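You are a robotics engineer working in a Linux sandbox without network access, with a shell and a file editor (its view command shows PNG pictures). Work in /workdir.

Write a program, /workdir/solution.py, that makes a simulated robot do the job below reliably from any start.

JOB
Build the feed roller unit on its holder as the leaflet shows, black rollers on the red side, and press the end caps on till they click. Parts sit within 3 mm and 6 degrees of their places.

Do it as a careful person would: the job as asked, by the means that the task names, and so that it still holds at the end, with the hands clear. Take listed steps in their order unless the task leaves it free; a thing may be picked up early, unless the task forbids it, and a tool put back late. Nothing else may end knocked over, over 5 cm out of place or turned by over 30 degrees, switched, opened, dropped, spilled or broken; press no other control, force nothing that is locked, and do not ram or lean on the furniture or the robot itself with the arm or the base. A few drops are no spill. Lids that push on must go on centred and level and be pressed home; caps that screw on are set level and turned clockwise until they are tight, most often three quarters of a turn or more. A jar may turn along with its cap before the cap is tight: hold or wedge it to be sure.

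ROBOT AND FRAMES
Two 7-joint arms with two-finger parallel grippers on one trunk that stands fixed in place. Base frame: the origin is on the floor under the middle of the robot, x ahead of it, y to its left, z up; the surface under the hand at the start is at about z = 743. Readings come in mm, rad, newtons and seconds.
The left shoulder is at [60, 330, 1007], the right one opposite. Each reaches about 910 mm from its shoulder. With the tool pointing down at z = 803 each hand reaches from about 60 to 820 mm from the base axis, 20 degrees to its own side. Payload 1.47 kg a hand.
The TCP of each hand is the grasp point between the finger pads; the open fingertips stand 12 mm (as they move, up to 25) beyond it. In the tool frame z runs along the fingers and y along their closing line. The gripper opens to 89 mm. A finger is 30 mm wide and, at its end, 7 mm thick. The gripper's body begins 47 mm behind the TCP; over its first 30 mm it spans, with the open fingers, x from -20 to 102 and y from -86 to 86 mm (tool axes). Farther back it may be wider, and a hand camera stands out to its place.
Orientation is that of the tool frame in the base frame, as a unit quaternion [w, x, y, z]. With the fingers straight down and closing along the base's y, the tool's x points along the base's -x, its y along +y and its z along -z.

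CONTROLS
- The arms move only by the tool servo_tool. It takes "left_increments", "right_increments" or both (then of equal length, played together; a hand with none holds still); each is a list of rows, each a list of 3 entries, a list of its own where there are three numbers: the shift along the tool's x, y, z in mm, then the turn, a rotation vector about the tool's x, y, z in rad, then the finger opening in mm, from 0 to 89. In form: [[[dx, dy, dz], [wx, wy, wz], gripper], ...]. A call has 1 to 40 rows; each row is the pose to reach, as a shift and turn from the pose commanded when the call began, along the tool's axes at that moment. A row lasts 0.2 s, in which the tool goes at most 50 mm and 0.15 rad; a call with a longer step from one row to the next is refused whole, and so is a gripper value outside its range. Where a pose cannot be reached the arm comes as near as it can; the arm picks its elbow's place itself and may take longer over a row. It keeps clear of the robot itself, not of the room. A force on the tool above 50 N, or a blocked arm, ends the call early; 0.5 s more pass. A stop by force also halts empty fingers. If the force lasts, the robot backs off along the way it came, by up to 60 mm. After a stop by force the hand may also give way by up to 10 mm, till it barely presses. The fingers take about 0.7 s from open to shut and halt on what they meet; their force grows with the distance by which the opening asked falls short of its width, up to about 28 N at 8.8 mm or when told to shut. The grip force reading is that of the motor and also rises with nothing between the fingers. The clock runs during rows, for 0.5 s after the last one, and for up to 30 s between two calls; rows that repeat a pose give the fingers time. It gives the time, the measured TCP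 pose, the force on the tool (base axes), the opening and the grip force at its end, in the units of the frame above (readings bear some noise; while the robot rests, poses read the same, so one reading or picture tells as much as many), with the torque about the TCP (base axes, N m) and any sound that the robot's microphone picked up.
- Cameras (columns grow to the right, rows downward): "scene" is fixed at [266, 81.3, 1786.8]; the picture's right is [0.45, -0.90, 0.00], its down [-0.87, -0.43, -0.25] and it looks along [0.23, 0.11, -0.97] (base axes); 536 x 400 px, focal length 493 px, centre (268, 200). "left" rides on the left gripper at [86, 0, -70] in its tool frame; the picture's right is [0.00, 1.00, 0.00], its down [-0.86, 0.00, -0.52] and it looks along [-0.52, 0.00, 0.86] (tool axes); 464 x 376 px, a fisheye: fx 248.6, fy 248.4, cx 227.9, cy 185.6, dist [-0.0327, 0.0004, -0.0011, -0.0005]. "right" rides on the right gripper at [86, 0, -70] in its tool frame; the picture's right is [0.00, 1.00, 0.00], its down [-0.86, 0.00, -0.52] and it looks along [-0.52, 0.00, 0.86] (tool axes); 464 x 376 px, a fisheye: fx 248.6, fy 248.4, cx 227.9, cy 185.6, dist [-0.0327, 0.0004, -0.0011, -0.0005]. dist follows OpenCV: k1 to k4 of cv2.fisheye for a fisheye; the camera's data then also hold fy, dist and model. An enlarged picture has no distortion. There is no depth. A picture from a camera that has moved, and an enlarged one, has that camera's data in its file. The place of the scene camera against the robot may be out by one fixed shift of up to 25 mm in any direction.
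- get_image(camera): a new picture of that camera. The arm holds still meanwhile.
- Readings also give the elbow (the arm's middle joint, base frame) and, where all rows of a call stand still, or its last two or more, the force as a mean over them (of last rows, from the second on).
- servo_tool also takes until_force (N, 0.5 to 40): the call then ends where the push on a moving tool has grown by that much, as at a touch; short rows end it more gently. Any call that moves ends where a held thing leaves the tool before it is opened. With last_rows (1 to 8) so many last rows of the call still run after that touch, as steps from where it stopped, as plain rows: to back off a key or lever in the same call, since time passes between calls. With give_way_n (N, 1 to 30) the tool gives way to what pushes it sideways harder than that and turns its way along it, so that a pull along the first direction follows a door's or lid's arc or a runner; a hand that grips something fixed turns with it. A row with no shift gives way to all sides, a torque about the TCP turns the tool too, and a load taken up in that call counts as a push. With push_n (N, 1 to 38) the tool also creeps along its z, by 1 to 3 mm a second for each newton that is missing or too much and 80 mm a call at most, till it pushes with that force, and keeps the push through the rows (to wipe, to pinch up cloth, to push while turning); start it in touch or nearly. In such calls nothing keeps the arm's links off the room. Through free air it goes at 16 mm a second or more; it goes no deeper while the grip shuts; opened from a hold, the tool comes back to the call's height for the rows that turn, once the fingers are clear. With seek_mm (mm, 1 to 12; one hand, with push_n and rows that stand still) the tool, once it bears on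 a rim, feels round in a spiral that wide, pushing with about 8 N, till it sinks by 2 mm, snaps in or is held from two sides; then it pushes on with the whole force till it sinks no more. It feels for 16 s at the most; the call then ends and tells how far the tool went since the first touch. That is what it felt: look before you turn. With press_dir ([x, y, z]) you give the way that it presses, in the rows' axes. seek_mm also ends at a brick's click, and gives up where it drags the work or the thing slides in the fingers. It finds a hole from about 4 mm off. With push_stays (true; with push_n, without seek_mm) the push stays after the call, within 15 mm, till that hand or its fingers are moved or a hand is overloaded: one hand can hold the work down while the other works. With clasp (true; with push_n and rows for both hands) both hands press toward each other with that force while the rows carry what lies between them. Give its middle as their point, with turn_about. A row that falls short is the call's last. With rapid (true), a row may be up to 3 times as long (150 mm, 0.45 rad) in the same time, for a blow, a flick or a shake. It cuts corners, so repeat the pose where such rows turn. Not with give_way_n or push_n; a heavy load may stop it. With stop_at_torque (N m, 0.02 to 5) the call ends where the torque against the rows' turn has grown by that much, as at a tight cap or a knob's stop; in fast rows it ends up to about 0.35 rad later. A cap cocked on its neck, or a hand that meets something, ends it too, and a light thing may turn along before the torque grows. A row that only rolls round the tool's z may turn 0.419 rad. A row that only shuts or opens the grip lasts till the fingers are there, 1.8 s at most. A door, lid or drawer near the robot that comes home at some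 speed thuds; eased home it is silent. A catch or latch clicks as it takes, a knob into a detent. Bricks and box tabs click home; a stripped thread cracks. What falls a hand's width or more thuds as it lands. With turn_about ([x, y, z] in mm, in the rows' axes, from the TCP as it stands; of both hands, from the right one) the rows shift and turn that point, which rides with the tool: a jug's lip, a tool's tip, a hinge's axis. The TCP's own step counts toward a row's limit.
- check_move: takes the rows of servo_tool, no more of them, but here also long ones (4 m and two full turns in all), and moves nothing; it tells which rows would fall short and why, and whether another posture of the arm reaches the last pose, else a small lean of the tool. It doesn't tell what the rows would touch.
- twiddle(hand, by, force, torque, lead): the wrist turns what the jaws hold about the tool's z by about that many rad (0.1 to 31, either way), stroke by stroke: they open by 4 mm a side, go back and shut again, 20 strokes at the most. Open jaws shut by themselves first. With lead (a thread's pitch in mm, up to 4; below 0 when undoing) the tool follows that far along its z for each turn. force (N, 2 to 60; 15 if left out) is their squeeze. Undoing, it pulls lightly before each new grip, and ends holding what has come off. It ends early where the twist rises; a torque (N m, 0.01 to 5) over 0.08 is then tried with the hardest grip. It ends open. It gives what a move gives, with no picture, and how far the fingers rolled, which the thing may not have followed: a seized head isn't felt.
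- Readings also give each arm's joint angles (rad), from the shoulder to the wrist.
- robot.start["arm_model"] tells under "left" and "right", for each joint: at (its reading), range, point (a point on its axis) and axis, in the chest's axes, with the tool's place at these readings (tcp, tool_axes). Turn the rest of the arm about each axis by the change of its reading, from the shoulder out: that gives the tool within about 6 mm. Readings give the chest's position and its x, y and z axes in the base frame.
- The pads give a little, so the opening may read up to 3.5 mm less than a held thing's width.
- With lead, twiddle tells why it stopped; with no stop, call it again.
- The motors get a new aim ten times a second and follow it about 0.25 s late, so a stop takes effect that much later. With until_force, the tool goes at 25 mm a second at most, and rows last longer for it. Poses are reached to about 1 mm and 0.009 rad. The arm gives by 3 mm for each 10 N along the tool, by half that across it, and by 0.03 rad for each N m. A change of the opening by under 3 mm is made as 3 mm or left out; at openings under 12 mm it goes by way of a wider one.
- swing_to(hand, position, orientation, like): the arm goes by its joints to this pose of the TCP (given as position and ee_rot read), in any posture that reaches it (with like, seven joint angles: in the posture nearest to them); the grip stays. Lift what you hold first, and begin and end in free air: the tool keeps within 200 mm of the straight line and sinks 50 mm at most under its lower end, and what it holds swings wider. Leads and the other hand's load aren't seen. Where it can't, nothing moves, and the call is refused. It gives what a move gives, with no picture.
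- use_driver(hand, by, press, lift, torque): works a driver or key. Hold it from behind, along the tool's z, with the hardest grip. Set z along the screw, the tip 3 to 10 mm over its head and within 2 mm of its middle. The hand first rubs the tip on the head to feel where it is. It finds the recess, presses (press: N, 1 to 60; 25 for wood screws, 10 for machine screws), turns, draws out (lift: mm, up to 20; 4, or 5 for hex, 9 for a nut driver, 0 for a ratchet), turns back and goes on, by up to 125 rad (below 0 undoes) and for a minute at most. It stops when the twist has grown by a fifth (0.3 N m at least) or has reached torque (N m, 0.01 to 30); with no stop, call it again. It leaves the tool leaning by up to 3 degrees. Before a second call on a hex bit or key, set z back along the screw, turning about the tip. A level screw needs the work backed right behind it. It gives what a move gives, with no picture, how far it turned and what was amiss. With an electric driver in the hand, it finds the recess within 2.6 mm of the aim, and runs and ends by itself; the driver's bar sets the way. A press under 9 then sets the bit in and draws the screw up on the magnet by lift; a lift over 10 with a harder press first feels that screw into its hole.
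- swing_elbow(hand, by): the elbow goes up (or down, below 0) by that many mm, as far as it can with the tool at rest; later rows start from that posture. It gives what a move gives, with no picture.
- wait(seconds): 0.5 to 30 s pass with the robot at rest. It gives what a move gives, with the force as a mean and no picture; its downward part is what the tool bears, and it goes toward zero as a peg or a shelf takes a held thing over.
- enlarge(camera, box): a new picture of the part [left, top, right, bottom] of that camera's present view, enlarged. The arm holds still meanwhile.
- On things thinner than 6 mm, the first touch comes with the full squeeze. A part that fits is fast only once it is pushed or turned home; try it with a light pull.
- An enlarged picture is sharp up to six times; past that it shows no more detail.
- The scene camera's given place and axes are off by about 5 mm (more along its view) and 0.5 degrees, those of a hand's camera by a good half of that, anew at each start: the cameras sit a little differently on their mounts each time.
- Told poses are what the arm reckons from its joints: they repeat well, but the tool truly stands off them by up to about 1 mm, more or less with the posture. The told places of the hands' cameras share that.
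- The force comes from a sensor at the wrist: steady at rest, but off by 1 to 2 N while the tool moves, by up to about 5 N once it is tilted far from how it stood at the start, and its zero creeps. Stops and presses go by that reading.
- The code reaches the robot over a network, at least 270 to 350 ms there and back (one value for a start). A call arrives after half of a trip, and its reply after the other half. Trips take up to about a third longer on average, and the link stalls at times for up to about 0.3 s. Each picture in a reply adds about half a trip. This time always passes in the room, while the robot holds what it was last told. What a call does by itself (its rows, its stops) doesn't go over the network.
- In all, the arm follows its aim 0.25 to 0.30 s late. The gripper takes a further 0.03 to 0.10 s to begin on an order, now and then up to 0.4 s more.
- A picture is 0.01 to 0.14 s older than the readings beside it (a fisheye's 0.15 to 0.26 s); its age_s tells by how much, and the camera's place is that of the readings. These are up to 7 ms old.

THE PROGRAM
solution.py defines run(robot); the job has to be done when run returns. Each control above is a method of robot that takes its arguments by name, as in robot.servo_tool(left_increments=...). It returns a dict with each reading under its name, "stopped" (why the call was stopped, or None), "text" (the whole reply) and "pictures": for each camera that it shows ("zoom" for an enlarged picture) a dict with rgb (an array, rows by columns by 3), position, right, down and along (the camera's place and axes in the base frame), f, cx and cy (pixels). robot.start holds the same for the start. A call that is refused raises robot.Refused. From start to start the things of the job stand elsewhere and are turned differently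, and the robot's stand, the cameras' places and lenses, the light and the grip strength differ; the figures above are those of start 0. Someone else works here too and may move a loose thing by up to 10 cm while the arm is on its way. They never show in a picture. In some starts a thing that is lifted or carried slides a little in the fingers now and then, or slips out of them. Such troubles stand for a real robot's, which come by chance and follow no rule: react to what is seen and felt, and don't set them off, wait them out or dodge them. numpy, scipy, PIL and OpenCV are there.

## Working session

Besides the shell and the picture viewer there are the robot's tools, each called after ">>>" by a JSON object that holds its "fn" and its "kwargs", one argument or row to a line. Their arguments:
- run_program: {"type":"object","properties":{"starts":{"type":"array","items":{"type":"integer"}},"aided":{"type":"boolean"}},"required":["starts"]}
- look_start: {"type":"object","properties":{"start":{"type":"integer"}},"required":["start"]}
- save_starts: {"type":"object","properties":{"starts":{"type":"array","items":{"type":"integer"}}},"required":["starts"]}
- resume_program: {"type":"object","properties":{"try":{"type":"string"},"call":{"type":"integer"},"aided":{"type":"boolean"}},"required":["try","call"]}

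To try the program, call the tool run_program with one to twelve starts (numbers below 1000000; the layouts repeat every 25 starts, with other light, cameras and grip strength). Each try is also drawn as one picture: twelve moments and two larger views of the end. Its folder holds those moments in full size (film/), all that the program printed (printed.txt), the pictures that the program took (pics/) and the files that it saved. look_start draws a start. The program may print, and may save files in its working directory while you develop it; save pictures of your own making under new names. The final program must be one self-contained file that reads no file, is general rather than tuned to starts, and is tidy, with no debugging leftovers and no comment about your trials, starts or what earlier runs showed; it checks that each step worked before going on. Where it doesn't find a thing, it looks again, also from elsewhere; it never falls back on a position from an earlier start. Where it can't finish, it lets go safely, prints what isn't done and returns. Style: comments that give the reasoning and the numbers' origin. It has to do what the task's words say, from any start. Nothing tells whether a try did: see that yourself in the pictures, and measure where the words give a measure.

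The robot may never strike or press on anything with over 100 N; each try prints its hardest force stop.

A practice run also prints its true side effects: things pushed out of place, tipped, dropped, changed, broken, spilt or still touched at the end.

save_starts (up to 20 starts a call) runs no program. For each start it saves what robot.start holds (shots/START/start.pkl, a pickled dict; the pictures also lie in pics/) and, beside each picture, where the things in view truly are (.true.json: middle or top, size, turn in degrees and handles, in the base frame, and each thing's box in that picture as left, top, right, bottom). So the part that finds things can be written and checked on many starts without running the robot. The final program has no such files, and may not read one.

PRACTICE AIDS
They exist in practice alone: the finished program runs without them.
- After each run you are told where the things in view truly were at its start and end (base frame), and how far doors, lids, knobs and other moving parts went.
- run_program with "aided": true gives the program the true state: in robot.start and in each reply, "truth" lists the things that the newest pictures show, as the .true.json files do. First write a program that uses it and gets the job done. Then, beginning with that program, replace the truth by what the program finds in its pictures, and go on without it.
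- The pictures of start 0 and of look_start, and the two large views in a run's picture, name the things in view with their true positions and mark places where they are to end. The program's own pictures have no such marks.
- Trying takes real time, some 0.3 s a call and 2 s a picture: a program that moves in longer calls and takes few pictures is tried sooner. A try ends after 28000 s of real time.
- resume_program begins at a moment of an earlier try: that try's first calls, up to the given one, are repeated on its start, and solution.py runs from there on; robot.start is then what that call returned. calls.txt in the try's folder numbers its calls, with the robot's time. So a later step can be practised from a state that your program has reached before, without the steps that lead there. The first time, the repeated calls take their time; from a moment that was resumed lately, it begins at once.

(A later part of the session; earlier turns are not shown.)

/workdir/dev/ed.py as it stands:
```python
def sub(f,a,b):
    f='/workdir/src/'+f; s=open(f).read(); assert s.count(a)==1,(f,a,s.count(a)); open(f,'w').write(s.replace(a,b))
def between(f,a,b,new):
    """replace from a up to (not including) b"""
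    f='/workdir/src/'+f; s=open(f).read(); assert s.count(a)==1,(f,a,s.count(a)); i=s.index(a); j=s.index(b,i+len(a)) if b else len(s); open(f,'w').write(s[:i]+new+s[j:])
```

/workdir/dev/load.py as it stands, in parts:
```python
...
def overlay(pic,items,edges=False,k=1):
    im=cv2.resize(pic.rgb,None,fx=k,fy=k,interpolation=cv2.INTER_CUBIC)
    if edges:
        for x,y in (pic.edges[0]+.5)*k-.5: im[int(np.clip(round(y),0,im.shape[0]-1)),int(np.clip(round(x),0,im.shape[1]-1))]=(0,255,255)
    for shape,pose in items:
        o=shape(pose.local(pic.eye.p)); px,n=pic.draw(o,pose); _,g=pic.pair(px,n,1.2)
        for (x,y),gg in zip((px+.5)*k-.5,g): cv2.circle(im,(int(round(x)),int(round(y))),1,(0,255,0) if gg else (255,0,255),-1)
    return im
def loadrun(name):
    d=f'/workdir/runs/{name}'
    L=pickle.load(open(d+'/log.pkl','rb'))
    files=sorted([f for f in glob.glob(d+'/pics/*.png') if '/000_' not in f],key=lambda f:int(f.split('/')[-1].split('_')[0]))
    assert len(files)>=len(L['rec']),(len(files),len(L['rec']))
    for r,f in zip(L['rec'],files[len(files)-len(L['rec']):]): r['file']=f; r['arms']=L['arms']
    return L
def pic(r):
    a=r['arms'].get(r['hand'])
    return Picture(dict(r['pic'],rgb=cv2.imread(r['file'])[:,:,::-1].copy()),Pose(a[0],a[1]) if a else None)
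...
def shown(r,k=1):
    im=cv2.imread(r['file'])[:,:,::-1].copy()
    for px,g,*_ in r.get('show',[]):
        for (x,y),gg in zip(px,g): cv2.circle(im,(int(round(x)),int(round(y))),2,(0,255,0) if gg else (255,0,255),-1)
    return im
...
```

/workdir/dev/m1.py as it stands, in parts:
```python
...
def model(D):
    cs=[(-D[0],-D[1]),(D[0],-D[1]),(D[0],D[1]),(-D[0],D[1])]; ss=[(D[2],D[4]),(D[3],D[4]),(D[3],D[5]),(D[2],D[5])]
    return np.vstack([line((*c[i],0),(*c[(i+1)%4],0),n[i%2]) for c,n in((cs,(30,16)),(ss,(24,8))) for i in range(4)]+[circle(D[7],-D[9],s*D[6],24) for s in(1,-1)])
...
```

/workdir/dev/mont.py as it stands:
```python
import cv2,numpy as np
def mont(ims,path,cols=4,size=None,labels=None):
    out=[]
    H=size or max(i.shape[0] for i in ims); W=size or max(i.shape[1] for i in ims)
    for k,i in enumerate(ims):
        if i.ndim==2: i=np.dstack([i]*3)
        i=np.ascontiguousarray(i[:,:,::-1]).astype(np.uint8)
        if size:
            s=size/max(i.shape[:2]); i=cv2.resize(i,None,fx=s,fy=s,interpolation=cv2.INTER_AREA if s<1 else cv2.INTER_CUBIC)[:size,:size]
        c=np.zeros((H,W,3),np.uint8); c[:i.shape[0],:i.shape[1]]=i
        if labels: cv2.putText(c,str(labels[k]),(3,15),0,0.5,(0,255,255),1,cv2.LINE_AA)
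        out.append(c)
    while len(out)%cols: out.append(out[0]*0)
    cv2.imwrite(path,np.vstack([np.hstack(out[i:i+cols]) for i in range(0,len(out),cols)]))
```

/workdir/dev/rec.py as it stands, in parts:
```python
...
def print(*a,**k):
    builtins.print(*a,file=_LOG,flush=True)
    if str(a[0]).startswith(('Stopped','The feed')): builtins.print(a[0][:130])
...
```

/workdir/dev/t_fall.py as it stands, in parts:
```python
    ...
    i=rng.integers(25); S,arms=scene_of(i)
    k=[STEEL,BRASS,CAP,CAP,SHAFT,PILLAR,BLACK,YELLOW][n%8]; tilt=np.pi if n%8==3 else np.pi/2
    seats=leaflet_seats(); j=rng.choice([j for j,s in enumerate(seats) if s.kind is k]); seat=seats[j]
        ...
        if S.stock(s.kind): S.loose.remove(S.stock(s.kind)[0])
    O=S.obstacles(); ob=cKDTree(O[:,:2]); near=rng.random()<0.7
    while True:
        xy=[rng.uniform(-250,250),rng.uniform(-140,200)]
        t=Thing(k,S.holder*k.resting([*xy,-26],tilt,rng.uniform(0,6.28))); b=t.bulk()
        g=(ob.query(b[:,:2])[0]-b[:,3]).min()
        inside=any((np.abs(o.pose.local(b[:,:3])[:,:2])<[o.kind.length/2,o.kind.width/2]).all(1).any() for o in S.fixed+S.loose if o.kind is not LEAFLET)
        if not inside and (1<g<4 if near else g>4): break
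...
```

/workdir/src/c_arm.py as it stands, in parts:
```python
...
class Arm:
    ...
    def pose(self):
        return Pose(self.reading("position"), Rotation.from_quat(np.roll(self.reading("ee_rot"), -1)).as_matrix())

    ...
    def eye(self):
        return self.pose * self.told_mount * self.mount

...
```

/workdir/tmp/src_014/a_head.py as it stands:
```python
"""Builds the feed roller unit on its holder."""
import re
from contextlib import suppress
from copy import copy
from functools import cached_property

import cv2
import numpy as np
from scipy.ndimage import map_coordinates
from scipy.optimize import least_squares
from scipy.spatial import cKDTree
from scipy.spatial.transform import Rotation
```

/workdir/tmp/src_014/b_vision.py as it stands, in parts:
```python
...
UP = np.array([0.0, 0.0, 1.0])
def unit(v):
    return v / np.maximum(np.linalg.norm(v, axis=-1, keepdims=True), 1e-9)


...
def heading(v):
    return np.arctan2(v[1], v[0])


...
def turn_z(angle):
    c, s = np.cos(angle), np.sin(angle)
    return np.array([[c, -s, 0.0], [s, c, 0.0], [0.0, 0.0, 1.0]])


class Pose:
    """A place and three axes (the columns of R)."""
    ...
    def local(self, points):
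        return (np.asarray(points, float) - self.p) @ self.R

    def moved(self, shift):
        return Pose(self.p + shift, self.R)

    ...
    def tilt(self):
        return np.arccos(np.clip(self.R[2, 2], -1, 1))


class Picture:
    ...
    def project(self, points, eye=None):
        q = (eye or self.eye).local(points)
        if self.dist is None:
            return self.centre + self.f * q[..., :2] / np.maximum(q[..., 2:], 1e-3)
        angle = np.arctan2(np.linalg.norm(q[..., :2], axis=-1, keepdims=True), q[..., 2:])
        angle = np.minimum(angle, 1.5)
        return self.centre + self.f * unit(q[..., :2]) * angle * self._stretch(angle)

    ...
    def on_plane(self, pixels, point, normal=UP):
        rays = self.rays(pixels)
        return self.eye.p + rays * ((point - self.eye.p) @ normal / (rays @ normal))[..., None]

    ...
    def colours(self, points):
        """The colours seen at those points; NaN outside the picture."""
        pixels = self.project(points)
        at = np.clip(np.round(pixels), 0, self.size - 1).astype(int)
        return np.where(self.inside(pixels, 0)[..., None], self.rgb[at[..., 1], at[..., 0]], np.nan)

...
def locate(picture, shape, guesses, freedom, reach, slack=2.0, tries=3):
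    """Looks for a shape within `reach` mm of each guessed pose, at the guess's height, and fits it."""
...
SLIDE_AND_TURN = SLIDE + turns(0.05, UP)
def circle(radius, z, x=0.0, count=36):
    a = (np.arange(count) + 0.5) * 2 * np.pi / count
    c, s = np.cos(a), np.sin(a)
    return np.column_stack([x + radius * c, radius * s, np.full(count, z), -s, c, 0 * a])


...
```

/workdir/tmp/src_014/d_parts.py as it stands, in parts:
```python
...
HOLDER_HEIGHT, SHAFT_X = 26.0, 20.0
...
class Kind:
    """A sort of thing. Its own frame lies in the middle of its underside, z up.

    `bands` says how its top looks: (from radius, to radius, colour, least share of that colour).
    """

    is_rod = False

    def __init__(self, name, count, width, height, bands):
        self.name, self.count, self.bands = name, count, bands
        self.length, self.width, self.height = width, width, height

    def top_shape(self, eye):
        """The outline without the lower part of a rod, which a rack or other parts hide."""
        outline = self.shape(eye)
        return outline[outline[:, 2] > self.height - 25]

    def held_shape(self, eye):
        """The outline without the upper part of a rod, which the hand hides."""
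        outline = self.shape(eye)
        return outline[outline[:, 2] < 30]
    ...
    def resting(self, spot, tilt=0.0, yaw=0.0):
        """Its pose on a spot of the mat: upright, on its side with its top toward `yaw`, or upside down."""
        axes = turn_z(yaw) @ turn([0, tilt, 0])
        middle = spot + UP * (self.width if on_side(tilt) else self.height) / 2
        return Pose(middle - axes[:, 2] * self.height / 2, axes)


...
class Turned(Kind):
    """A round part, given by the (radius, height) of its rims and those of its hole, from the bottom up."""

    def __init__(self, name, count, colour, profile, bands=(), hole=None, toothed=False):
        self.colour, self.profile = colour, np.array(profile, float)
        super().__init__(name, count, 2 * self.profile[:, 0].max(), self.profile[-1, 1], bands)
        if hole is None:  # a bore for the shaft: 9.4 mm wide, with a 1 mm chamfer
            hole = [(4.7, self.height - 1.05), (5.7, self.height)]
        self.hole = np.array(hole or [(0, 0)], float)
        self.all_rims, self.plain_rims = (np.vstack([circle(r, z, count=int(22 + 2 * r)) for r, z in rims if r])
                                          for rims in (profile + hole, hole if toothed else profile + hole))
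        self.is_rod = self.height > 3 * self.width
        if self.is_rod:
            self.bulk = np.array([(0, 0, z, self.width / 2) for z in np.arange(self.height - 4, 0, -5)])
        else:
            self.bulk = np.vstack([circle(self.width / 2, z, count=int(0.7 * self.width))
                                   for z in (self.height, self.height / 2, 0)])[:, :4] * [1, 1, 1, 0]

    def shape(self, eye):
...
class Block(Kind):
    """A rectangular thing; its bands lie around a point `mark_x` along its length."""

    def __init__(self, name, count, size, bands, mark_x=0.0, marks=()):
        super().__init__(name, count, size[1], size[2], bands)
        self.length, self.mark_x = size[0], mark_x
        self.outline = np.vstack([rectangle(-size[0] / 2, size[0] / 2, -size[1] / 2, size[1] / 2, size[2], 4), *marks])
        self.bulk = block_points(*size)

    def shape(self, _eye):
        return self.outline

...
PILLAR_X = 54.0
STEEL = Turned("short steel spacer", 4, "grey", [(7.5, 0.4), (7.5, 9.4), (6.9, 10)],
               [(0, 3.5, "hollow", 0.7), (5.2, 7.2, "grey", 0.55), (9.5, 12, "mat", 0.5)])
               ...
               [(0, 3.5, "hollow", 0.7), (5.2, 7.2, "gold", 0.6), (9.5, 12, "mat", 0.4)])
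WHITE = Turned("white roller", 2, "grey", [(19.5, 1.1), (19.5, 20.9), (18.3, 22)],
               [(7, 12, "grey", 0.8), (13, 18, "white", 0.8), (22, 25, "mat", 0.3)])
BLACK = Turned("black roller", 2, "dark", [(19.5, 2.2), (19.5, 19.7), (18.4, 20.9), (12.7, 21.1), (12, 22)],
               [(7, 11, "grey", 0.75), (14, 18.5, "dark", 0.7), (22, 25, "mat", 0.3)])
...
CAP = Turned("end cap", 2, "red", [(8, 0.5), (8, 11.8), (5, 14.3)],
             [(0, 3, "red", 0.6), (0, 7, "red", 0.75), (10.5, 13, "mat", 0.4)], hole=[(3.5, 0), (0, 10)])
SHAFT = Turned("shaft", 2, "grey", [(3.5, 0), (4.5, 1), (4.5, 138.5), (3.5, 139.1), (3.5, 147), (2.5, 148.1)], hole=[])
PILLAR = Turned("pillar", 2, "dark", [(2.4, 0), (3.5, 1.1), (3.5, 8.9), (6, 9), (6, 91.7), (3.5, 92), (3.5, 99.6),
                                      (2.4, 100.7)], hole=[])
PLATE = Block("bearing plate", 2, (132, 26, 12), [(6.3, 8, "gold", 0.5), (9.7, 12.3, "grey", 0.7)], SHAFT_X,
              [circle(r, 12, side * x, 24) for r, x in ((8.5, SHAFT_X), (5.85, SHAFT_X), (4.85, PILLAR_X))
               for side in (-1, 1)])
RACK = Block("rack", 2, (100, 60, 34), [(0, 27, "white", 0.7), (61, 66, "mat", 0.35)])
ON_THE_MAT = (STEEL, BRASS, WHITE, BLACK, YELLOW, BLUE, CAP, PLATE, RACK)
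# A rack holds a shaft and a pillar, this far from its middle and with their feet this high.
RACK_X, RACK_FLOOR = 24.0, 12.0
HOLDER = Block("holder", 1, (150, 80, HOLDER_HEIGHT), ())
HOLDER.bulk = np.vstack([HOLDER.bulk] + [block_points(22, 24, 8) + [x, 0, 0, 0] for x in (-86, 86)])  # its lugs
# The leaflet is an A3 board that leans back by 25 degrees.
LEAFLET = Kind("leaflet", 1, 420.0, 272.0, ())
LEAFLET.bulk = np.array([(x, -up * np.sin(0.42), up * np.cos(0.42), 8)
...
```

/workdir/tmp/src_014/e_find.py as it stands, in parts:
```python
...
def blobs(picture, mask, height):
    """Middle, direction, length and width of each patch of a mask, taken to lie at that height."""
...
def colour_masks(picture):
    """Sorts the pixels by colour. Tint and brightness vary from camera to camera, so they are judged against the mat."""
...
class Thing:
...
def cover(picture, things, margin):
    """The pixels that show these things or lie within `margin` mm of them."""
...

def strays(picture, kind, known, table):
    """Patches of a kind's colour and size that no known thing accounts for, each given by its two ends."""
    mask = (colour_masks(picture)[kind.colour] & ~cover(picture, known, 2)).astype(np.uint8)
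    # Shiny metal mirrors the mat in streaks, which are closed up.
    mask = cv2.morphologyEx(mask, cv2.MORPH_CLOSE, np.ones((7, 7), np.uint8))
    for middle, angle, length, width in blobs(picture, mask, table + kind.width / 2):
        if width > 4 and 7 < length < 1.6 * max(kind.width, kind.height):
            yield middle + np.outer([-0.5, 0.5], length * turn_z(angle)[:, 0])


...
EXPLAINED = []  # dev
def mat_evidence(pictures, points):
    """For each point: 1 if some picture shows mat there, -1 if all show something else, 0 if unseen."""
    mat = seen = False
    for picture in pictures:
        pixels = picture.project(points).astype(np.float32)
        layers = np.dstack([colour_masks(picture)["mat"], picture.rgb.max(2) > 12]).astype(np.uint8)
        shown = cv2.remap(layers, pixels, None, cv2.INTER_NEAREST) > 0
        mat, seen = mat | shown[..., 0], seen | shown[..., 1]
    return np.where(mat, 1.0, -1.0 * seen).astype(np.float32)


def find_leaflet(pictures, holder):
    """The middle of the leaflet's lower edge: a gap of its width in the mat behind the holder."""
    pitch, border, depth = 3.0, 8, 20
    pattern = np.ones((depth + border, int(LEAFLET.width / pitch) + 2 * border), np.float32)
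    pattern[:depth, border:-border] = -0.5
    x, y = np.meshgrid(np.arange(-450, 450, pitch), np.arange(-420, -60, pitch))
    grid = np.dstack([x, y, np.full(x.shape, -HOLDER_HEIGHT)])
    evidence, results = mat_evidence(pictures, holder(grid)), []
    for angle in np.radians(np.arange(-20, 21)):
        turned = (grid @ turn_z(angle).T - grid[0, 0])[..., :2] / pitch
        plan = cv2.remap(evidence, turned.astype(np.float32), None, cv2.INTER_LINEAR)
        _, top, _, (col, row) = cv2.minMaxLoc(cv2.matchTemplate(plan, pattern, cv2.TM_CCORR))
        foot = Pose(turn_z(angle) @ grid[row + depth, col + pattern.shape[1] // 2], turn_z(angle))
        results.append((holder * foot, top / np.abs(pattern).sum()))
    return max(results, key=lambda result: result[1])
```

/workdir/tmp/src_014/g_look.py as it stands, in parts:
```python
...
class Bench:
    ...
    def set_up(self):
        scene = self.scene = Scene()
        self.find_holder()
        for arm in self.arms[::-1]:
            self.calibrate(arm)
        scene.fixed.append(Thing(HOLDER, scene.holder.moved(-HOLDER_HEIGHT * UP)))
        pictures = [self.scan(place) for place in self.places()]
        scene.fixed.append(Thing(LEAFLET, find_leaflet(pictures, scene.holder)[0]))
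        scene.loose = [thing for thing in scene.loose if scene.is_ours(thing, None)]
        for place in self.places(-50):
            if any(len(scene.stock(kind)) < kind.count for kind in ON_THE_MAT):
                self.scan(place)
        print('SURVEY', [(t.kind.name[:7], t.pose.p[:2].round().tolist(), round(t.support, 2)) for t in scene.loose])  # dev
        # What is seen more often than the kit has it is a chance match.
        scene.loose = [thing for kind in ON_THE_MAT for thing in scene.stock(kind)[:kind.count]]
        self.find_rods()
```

View /workdir/tmp/a.png

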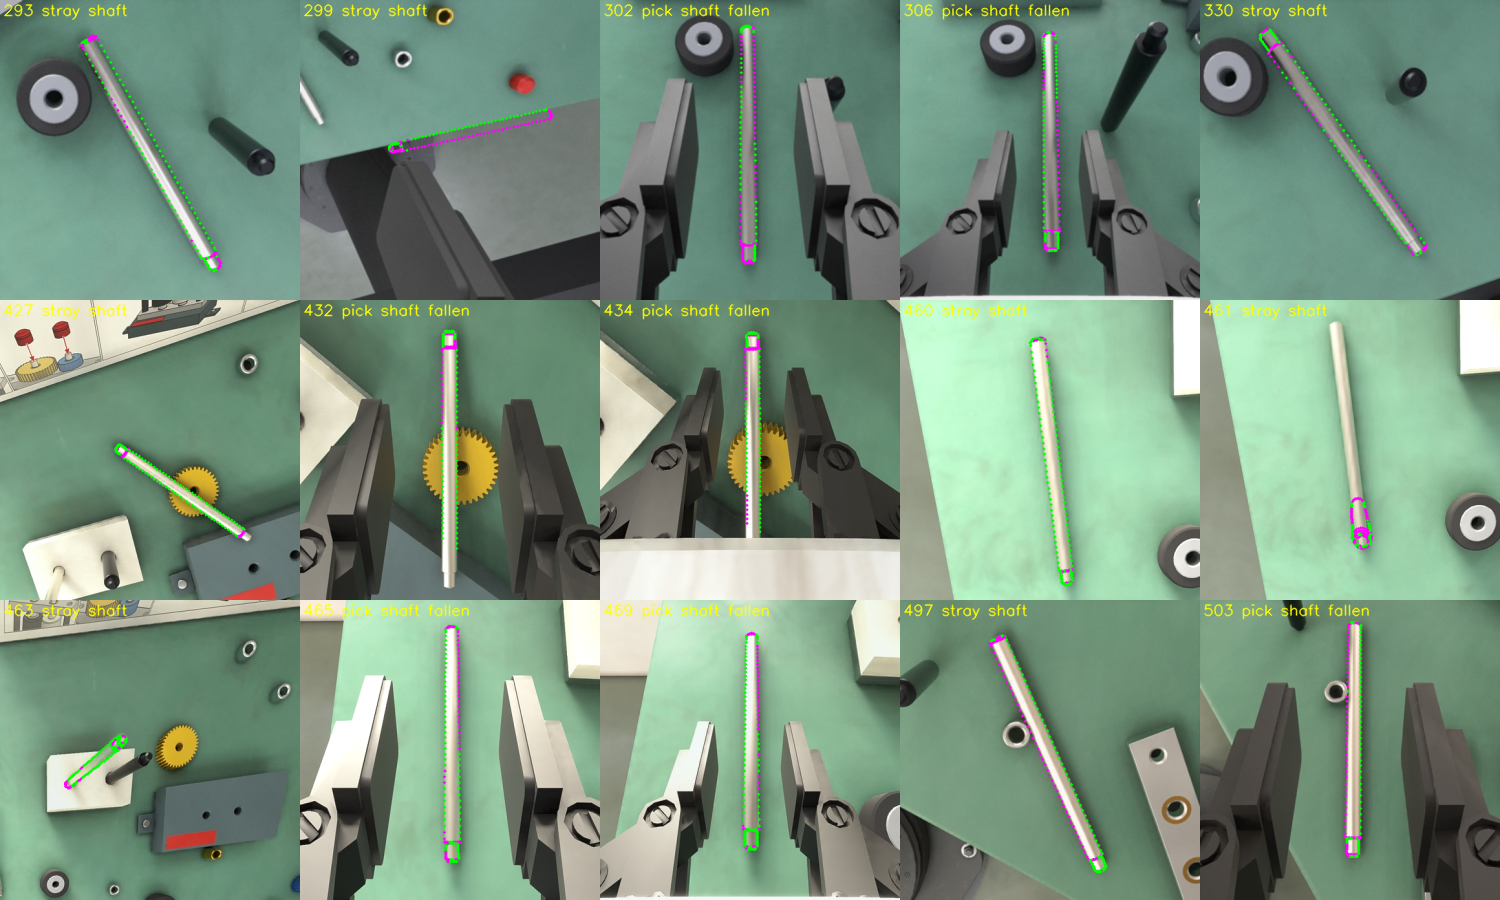

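```bash
cd /workdir
cd dev && python3 - <<'E'
from load import *
R=pickle.load(open('/workdir/tmp/shafts.pkl','rb')); out=[]
for r in R:
    p=pic(r); pose=Pose(*r['show'][0][2:])
    if pose.tilt()<1 or r['tag']!='stray shaft': continue
    across=unit(np.cross(pose.R[:,2],p.eye.p-pose.p))*np.linspace(-5.5,5.5,23)[:,None]
    c=[p.colours(pose([(0,0,z+d) for d in (-1.5,-.5,.5,1.5)])[:,None]+across).mean(0) for z in (5,13.5,134.5,143)]
    out.append('%d:%.0f/%.0f'%(r['n'],np.abs(c[0]-c[1]).mean(),np.abs(c[2]-c[3]).mean()))
print(*out)
E
sed -e 's/xy=\[rng.uniform(-250,250),rng.uniform(-140,200)\]/xy=[rng.uniform(-72,72),rng.uniform(-37,37)]/; s/\[\*xy,-26\]/[*xy,0]/; s/O=S.obstacles();/O=S.obstacles(S.fixed[0]);/; s/is not LEAFLET/not in (LEAFLET,HOLDER)/; s/SHAFT,PILLAR,BLACK,YELLOW\]/STEEL,BRASS,STEEL,BRASS]/' t_fall.py > t_fall2.py; timeout 500 python3 t_fall2.py 1 40 | cut -c1-100
```

```text
293:6/15 299:2/9 330:15/3 427:8/6 460:7/13 497:2/20 537:6/19 600:7/18 369:17/3 402:3/43 405:54/13 437:3/26 472:4/11 442:4/17 485:6/2 489:12/10 178:35/18 212:6/20 213:15/3 218:31/14 266:12/6 267:19/6
15 12: end cap on  [-19. -29.] gap 3 yaw 73 5s NONE
15 8: short steel  [-5. 28.] gap 4 yaw 113 6s NONE
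19 8: short steel  [ 48. -24.] gap 2 yaw -134 4s NONE
10 6: long brass s [-21.  33.] gap 3 yaw -67 6s NONE
17 12: end cap on  [ 54. -27.] gap 4 yaw 152 5s NONE
20 6: long brass s [-18. -28.] gap 2 yaw -171 6s NONE
21 8: short steel  [-50. -22.] gap 1 yaw -126 9s NONE
13 8: short steel  [-35. -28.] gap 4 yaw 12 7s NONE
bad 8 max time 9 mean 5.8
```

```bash
cd /workdir/dev && python3 - <<'E'
from load import *
R=[r for r in pickle.load(open('/workdir/tmp/shafts.pkl','rb')) if r['n'] in (369,405,485,489,178,213,218,266,267,472) and r['tag']=='stray shaft']
mont([shown(r) for r in R],'/workdir/tmp/a.png',5,300,['%d'%(r['n']) for r in R])
E
```

```text
(no output)
```

View /workdir/tmp/a.png

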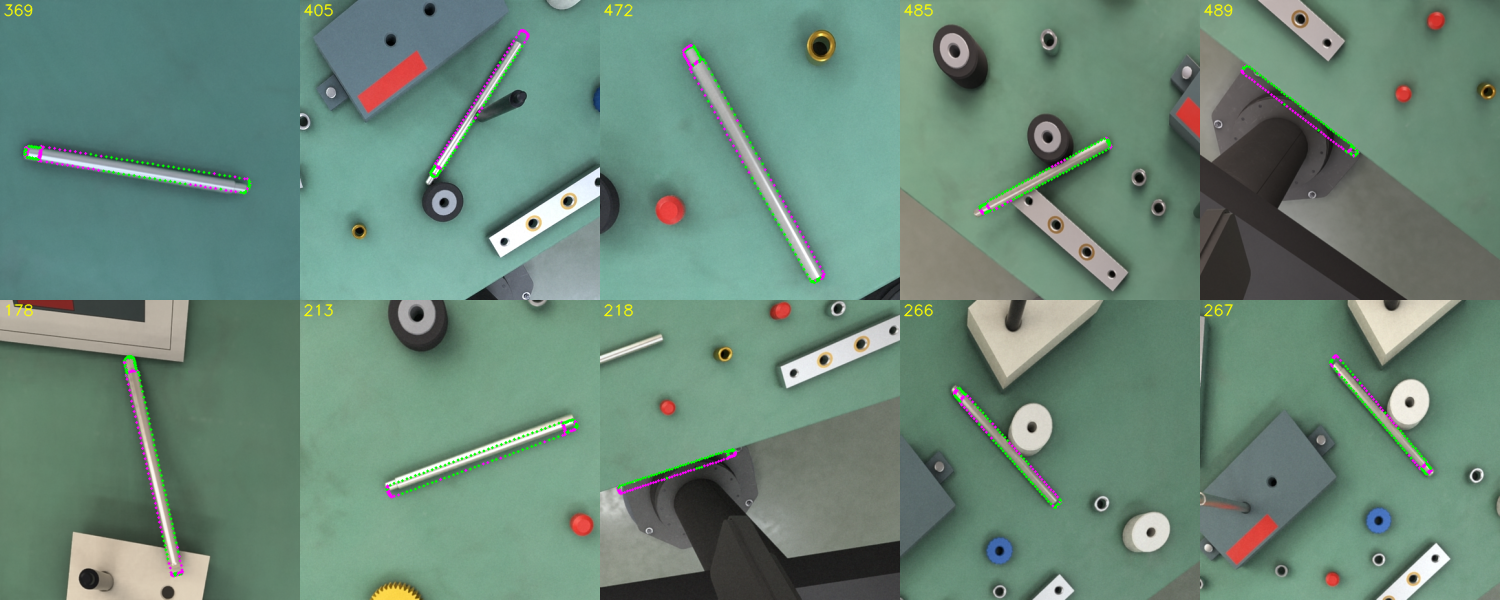

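```bash
cd /workdir
PYTHONPATH=dev python3 - <<'E'
from ed import *
between('e_find.py','def strays(','def mat_evidence(','''def unaccounted(picture, kind, known):
    """The pixels that have one of a kind's colours although no known thing of that colour is there."""
    masks = colour_masks(picture)
    mask = np.any([masks[colour] & ~cover(picture, [t for t in known if colour not in t.kind.foil_for], 2)
                   for colour in kind.colours], 0)
    # Shiny metal mirrors the mat in streaks, which are closed up.
    return cv2.morphologyEx(mask.astype(np.uint8), cv2.MORPH_CLOSE, np.ones((7, 7), np.uint8)) > 0


def strays(picture, kind, known, table):
    """Patches that may be a lost part. Each is given by its two ends, on the mat, the holder or a rack."""
    half = min(kind.width, kind.height) / 2 * UP
    for middle, angle, length, width in blobs(picture, unaccounted(picture, kind, known), table + half[2]):
        if width > 4 and 7 < length < 1.6 * max(kind.length, kind.height):
            ends = middle + np.outer([-0.5, 0.5], length * turn_z(angle)[:, 0])
            for thing in known:
                if thing.kind.foil_for:
                    above = picture.on_plane(picture.project(ends), thing.pose([0, 0, thing.kind.height]) + half)
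                    if np.all(np.abs(thing.pose.local(above.mean(0))[:2]) < [thing.kind.length / 2, thing.kind.width / 2]):
                        ends = above
            yield ends - half


def match_plan(evidence, pattern, area, pitch, angles):
    """Where a pattern fits best on a plane: the pose of its middle in that plane, and the share that fits.

    `evidence(points)` tells what is seen there; `area` is (x0, x1, y0, y1) and `pitch` the pattern's mm per cell.
    """
    x, y = np.meshgrid(np.arange(*area[:2], pitch), np.arange(*area[2:], pitch))
    results = []
    for angle in angles:
        grid = np.dstack([x, y, 0 * x]) @ turn_z(angle).T
        _, top, _, (col, row) = cv2.minMaxLoc(cv2.matchTemplate(evidence(grid), pattern, cv2.TM_CCORR))
        middle = (grid[row, col] + grid[row + len(pattern) - 1, col + pattern.shape[1] - 1]) / 2
        results.append((Pose(middle, turn_z(angle)), top / np.abs(pattern).sum()))
    return max(results, key=lambda result: result[1])


def lying_rod(picture, kind, ends, hides):
    """A rod on its side, by where it `hides` the mat: the streaks on its flanks would mislead an outline."""
    plane = Pose(ends.mean(0) + kind.width / 2 * UP, turn_z(heading(ends[1] - ends[0])))
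    # Its outermost millimetre mirrors the mat, so it counts for nothing. The cells are half a millimetre.
    pattern = np.ones((int(2 * kind.width) - 4, int(2 * kind.height) - 2), np.float32)
    pattern = np.pad(np.pad(pattern, ((3, 3), (1, 1))), 6, constant_values=-1)
    span = kind.height / 2 + max(kind.height - np.linalg.norm(ends[1] - ends[0]), 0) / 2 + 20
    place, support = match_plan(
        lambda grid: cv2.remap(hides, picture.project(plane(grid)).astype(np.float32), None, cv2.INTER_LINEAR),
        pattern, (-span, span, -22, 22), 0.5, np.radians(np.arange(-10, 10.1, 0.5)))
    place = plane * place
    poses = [kind.resting(place.p - kind.width / 2 * UP, np.pi / 2, heading(place.R[:, 0]) + half) for half in (0, np.pi)]

    def step(pose):
        """How much the rod's look changes at the shoulder, 9 mm from its top."""
        tip, body = (picture.colours(pose([(0, y, kind.height - z) for z in middle + np.arange(-1.5, 2)
                                           for y in np.arange(-5.5, 6, 0.5)])) for middle in (5, 13.5))
        return np.nansum(np.abs(tip - body))

    STEPS[:] = [step(p) / 276 for p in poses]  # dev
    return Thing(kind, max(poses, key=step), support)


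def explain(picture, kind, ends, known):
    """The part that best explains such a patch, whichever way up it has come to rest."""
    mat, free, spot = colour_masks(picture)["mat"], ~cover(picture, known, 2), ends.mean(0)
    new = unaccounted(picture, kind, known) | (free & ~mat)
    if kind.is_rod:  # only a piece of a shiny rod may show its colour, but the top of a standing one always does
        tops = picture.on_plane(picture.project(ends + kind.width / 2 * UP), spot + kind.height * UP)
        families = [[Pose(top - kind.height * UP) for top in tops]]
    elif kind is PLATE:
        families = [[kind.resting(spot, 0, yaw) for yaw in np.radians(np.arange(0, 180, 2))]]
    else:
        families = [[kind.resting(spot, tilt)] for tilt in ((0, np.pi) if kind is CAP else (0,))]
        families += [[kind.resting(spot, np.pi / 2, yaw + half) for yaw in np.radians(np.arange(0, 180, 10))]
                     for half in (0, np.pi)]
    things = [Thing(kind, *locate(picture, kind.shape, guesses, SLIDE_AND_TURN, max(10, kind.length / 4)))
              for guesses in families]
    if kind.is_rod and things[0].support < 0.5:
        things.append(lying_rod(picture, kind, ends, np.where(new & ~mat, 1, -1.0 * mat).astype(np.float32)))
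    # Half an outline fits on any edge, such as the table's. A real part also fills it, and ends at it.
    RAW[:] = [t.support for t in things]  # dev
    for thing in things:
        inside, around = cover(picture, [thing], 0), cover(picture, [thing], 6) & ~cover(picture, [thing], 2)
        thing.support *= new[inside].sum() / (inside.sum() + 1) * ((~new[around]).sum() / (around.sum() + 1)) ** 2
    EXPLAINED[:] = things  # dev
    return max(things, key=lambda thing: thing.support)


''')
sub('a_head.py','from scipy.spatial.transform import Rotation\n','from scipy.spatial.transform import Rotation\nEXPLAINED, STEPS, RAW = [], [], []  # dev\n')
between('e_find.py','def find_leaflet(',None,'''def find_leaflet(pictures, holder):
    """The middle of the leaflet's lower edge: a gap of its width in the mat behind the holder."""
    pitch, border, depth = 3.0, 8, 20
    pattern = np.ones((depth + border, int(LEAFLET.width / pitch) + 2 * border), np.float32)
    pattern[:depth, border:-border] = -0.5
    mat, area = holder.moved(-HOLDER_HEIGHT * UP), (-450, 450, -420, -60)
    x, y = np.meshgrid(np.arange(*area[:2], pitch), np.arange(*area[2:], pitch))
    plan = mat_evidence(pictures, mat(np.dstack([x, y, 0 * x])))
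    place, _ = match_plan(
        lambda grid: cv2.remap(plan, ((grid[..., :2] - area[::2]) / pitch).astype(np.float32), None, cv2.INTER_LINEAR),
        pattern, area, pitch, np.radians(np.arange(-20, 21)))
    return mat * place * Pose([0, (depth - border) / 2 * pitch, 0])
''')
sub('g_look.py','find_leaflet(pictures, scene.holder)[0]','find_leaflet(pictures, scene.holder)')
sub('d_parts.py','''    `bands` says how its top looks: (from radius, to radius, colour, least share of that colour).
    """

    is_rod = False

    def __init__(self, name, count, width, height, bands):
        self.name, self.count, self.bands = name, count, bands
''','''    `bands` says how its top looks: (from radius, to radius, colour, least share of that colour).
    By its `colours` it is found however it lies.
    """

    is_rod = False
    foil_for = ()  # if it is large and flat: the colours of parts that can be made out on it

    def __init__(self, name, count, colours, width, height, bands):
        self.name, self.count, self.colours, self.bands = name, count, colours.split(), bands
''')
sub('d_parts.py','''    def __init__(self, name, count, colour, profile, bands=(), hole=None, toothed=False):
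        self.colour, self.profile = colour, np.array(profile, float)
        super().__init__(name, count, 2 *''','''    def __init__(self, name, count, colours, profile, bands=(), hole=None, toothed=False):
        self.profile = np.array(profile, float)
        super().__init__(name, count, colours, 2 *''')
sub('d_parts.py','''    def __init__(self, name, count, size, bands, mark_x=0.0, marks=()):
        super().__init__(name, count, size[1]''','''    def __init__(self, name, count, colours, size, bands, mark_x=0.0, marks=()):
        super().__init__(name, count, colours, size[1]''')
sub('d_parts.py','4, "grey", [','4, "grey white", [')
sub('d_parts.py','"white roller", 2, "grey"','"white roller", 2, "grey white"')
sub('d_parts.py','"black roller", 2, "dark"','"black roller", 2, "dark white"')
sub('d_parts.py','SHAFT = Turned("shaft", 2, "grey", [(3.5, 0), (4.5, 1), (4.5, 138.5), (3.5, 139.1), (3.5, 147), (2.5, 148.1)], hole=[])','SHAFT = Turned("shaft", 2, "grey white", [(3.5, 0), (4.5, 1), (4.5, 138.5), (3.5, 139.1), (3.5, 147), (2.5, 148.1)],\n               hole=[])')
sub('d_parts.py','''PLATE = Block("bearing plate", 2, (132, 26, 12), [(6.3, 8, "gold", 0.5), (9.7, 12.3, "grey", 0.7)], SHAFT_X,
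              [circle(r, 12, side * x, 24) for r, x in ((8.5, SHAFT_X), (5.85, SHAFT_X), (4.85, PILLAR_X))
               for side in (-1, 1)])
RACK = Block("rack", 2, (100, 60, 34), [(0, 27, "white", 0.7), (61, 66, "mat", 0.35)])
''','''PLATE = Block("bearing plate", 2, "grey white", (132, 26, 12), [(6.3, 8, "gold", 0.5), (9.7, 12.3, "grey", 0.7)],
              SHAFT_X, [circle(r, 12, side * x, 24) for r, x in ((8.5, SHAFT_X), (5.85, SHAFT_X), (4.85, PILLAR_X))
                        for side in (-1, 1)])
RACK = Block("rack", 2, "white", (100, 60, 34), [(0, 27, "white", 0.7), (61, 66, "mat", 0.35)])
RACK.foil_for = ("dark", "gold", "red", "blue")
''')
sub('d_parts.py','HOLDER = Block("holder", 1, (150, 80, HOLDER_HEIGHT), ())\n','HOLDER = Block("holder", 1, "dark", (150, 80, HOLDER_HEIGHT), ())\nHOLDER.foil_for = ("white", "gold", "red", "blue")\n')
sub('d_parts.py','Kind("leaflet", 1, 420.0','Kind("leaflet", 1, "white", 420.0')
E
cd dev && python3 - <<'E'
from load import *
import time
ims=[];L=[]
for d in sorted(glob.glob('/workdir/runs/013*'))+['014_start32']:
    for r in loadrun(d.split('/')[-1])['rec']:
        if r['tag'] in('stray shaft','stray pillar'):
            k=SHAFT if 'shaft' in r['tag'] else PILLAR; p=pic(r); t0=time.time()
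            t=explain(p,k,r['ends']-k.width/2*UP,[])
            if t.support>0.13:
                ims.append(overlay(p,[(k.shape,t.pose)])); L.append('%d %s>%d %s'%(r['n'],','.join('%d'%(100*x) for x in RAW),100*t.support,'UP' if t.stands else '%d/%d'%(max(STEPS),min(STEPS))))
print(len(ims),time.time()-t0); mont(ims[:40],'/workdir/tmp/a.png',8,240,L[:40])
E
```

```text
65 0.22631025314331055
```

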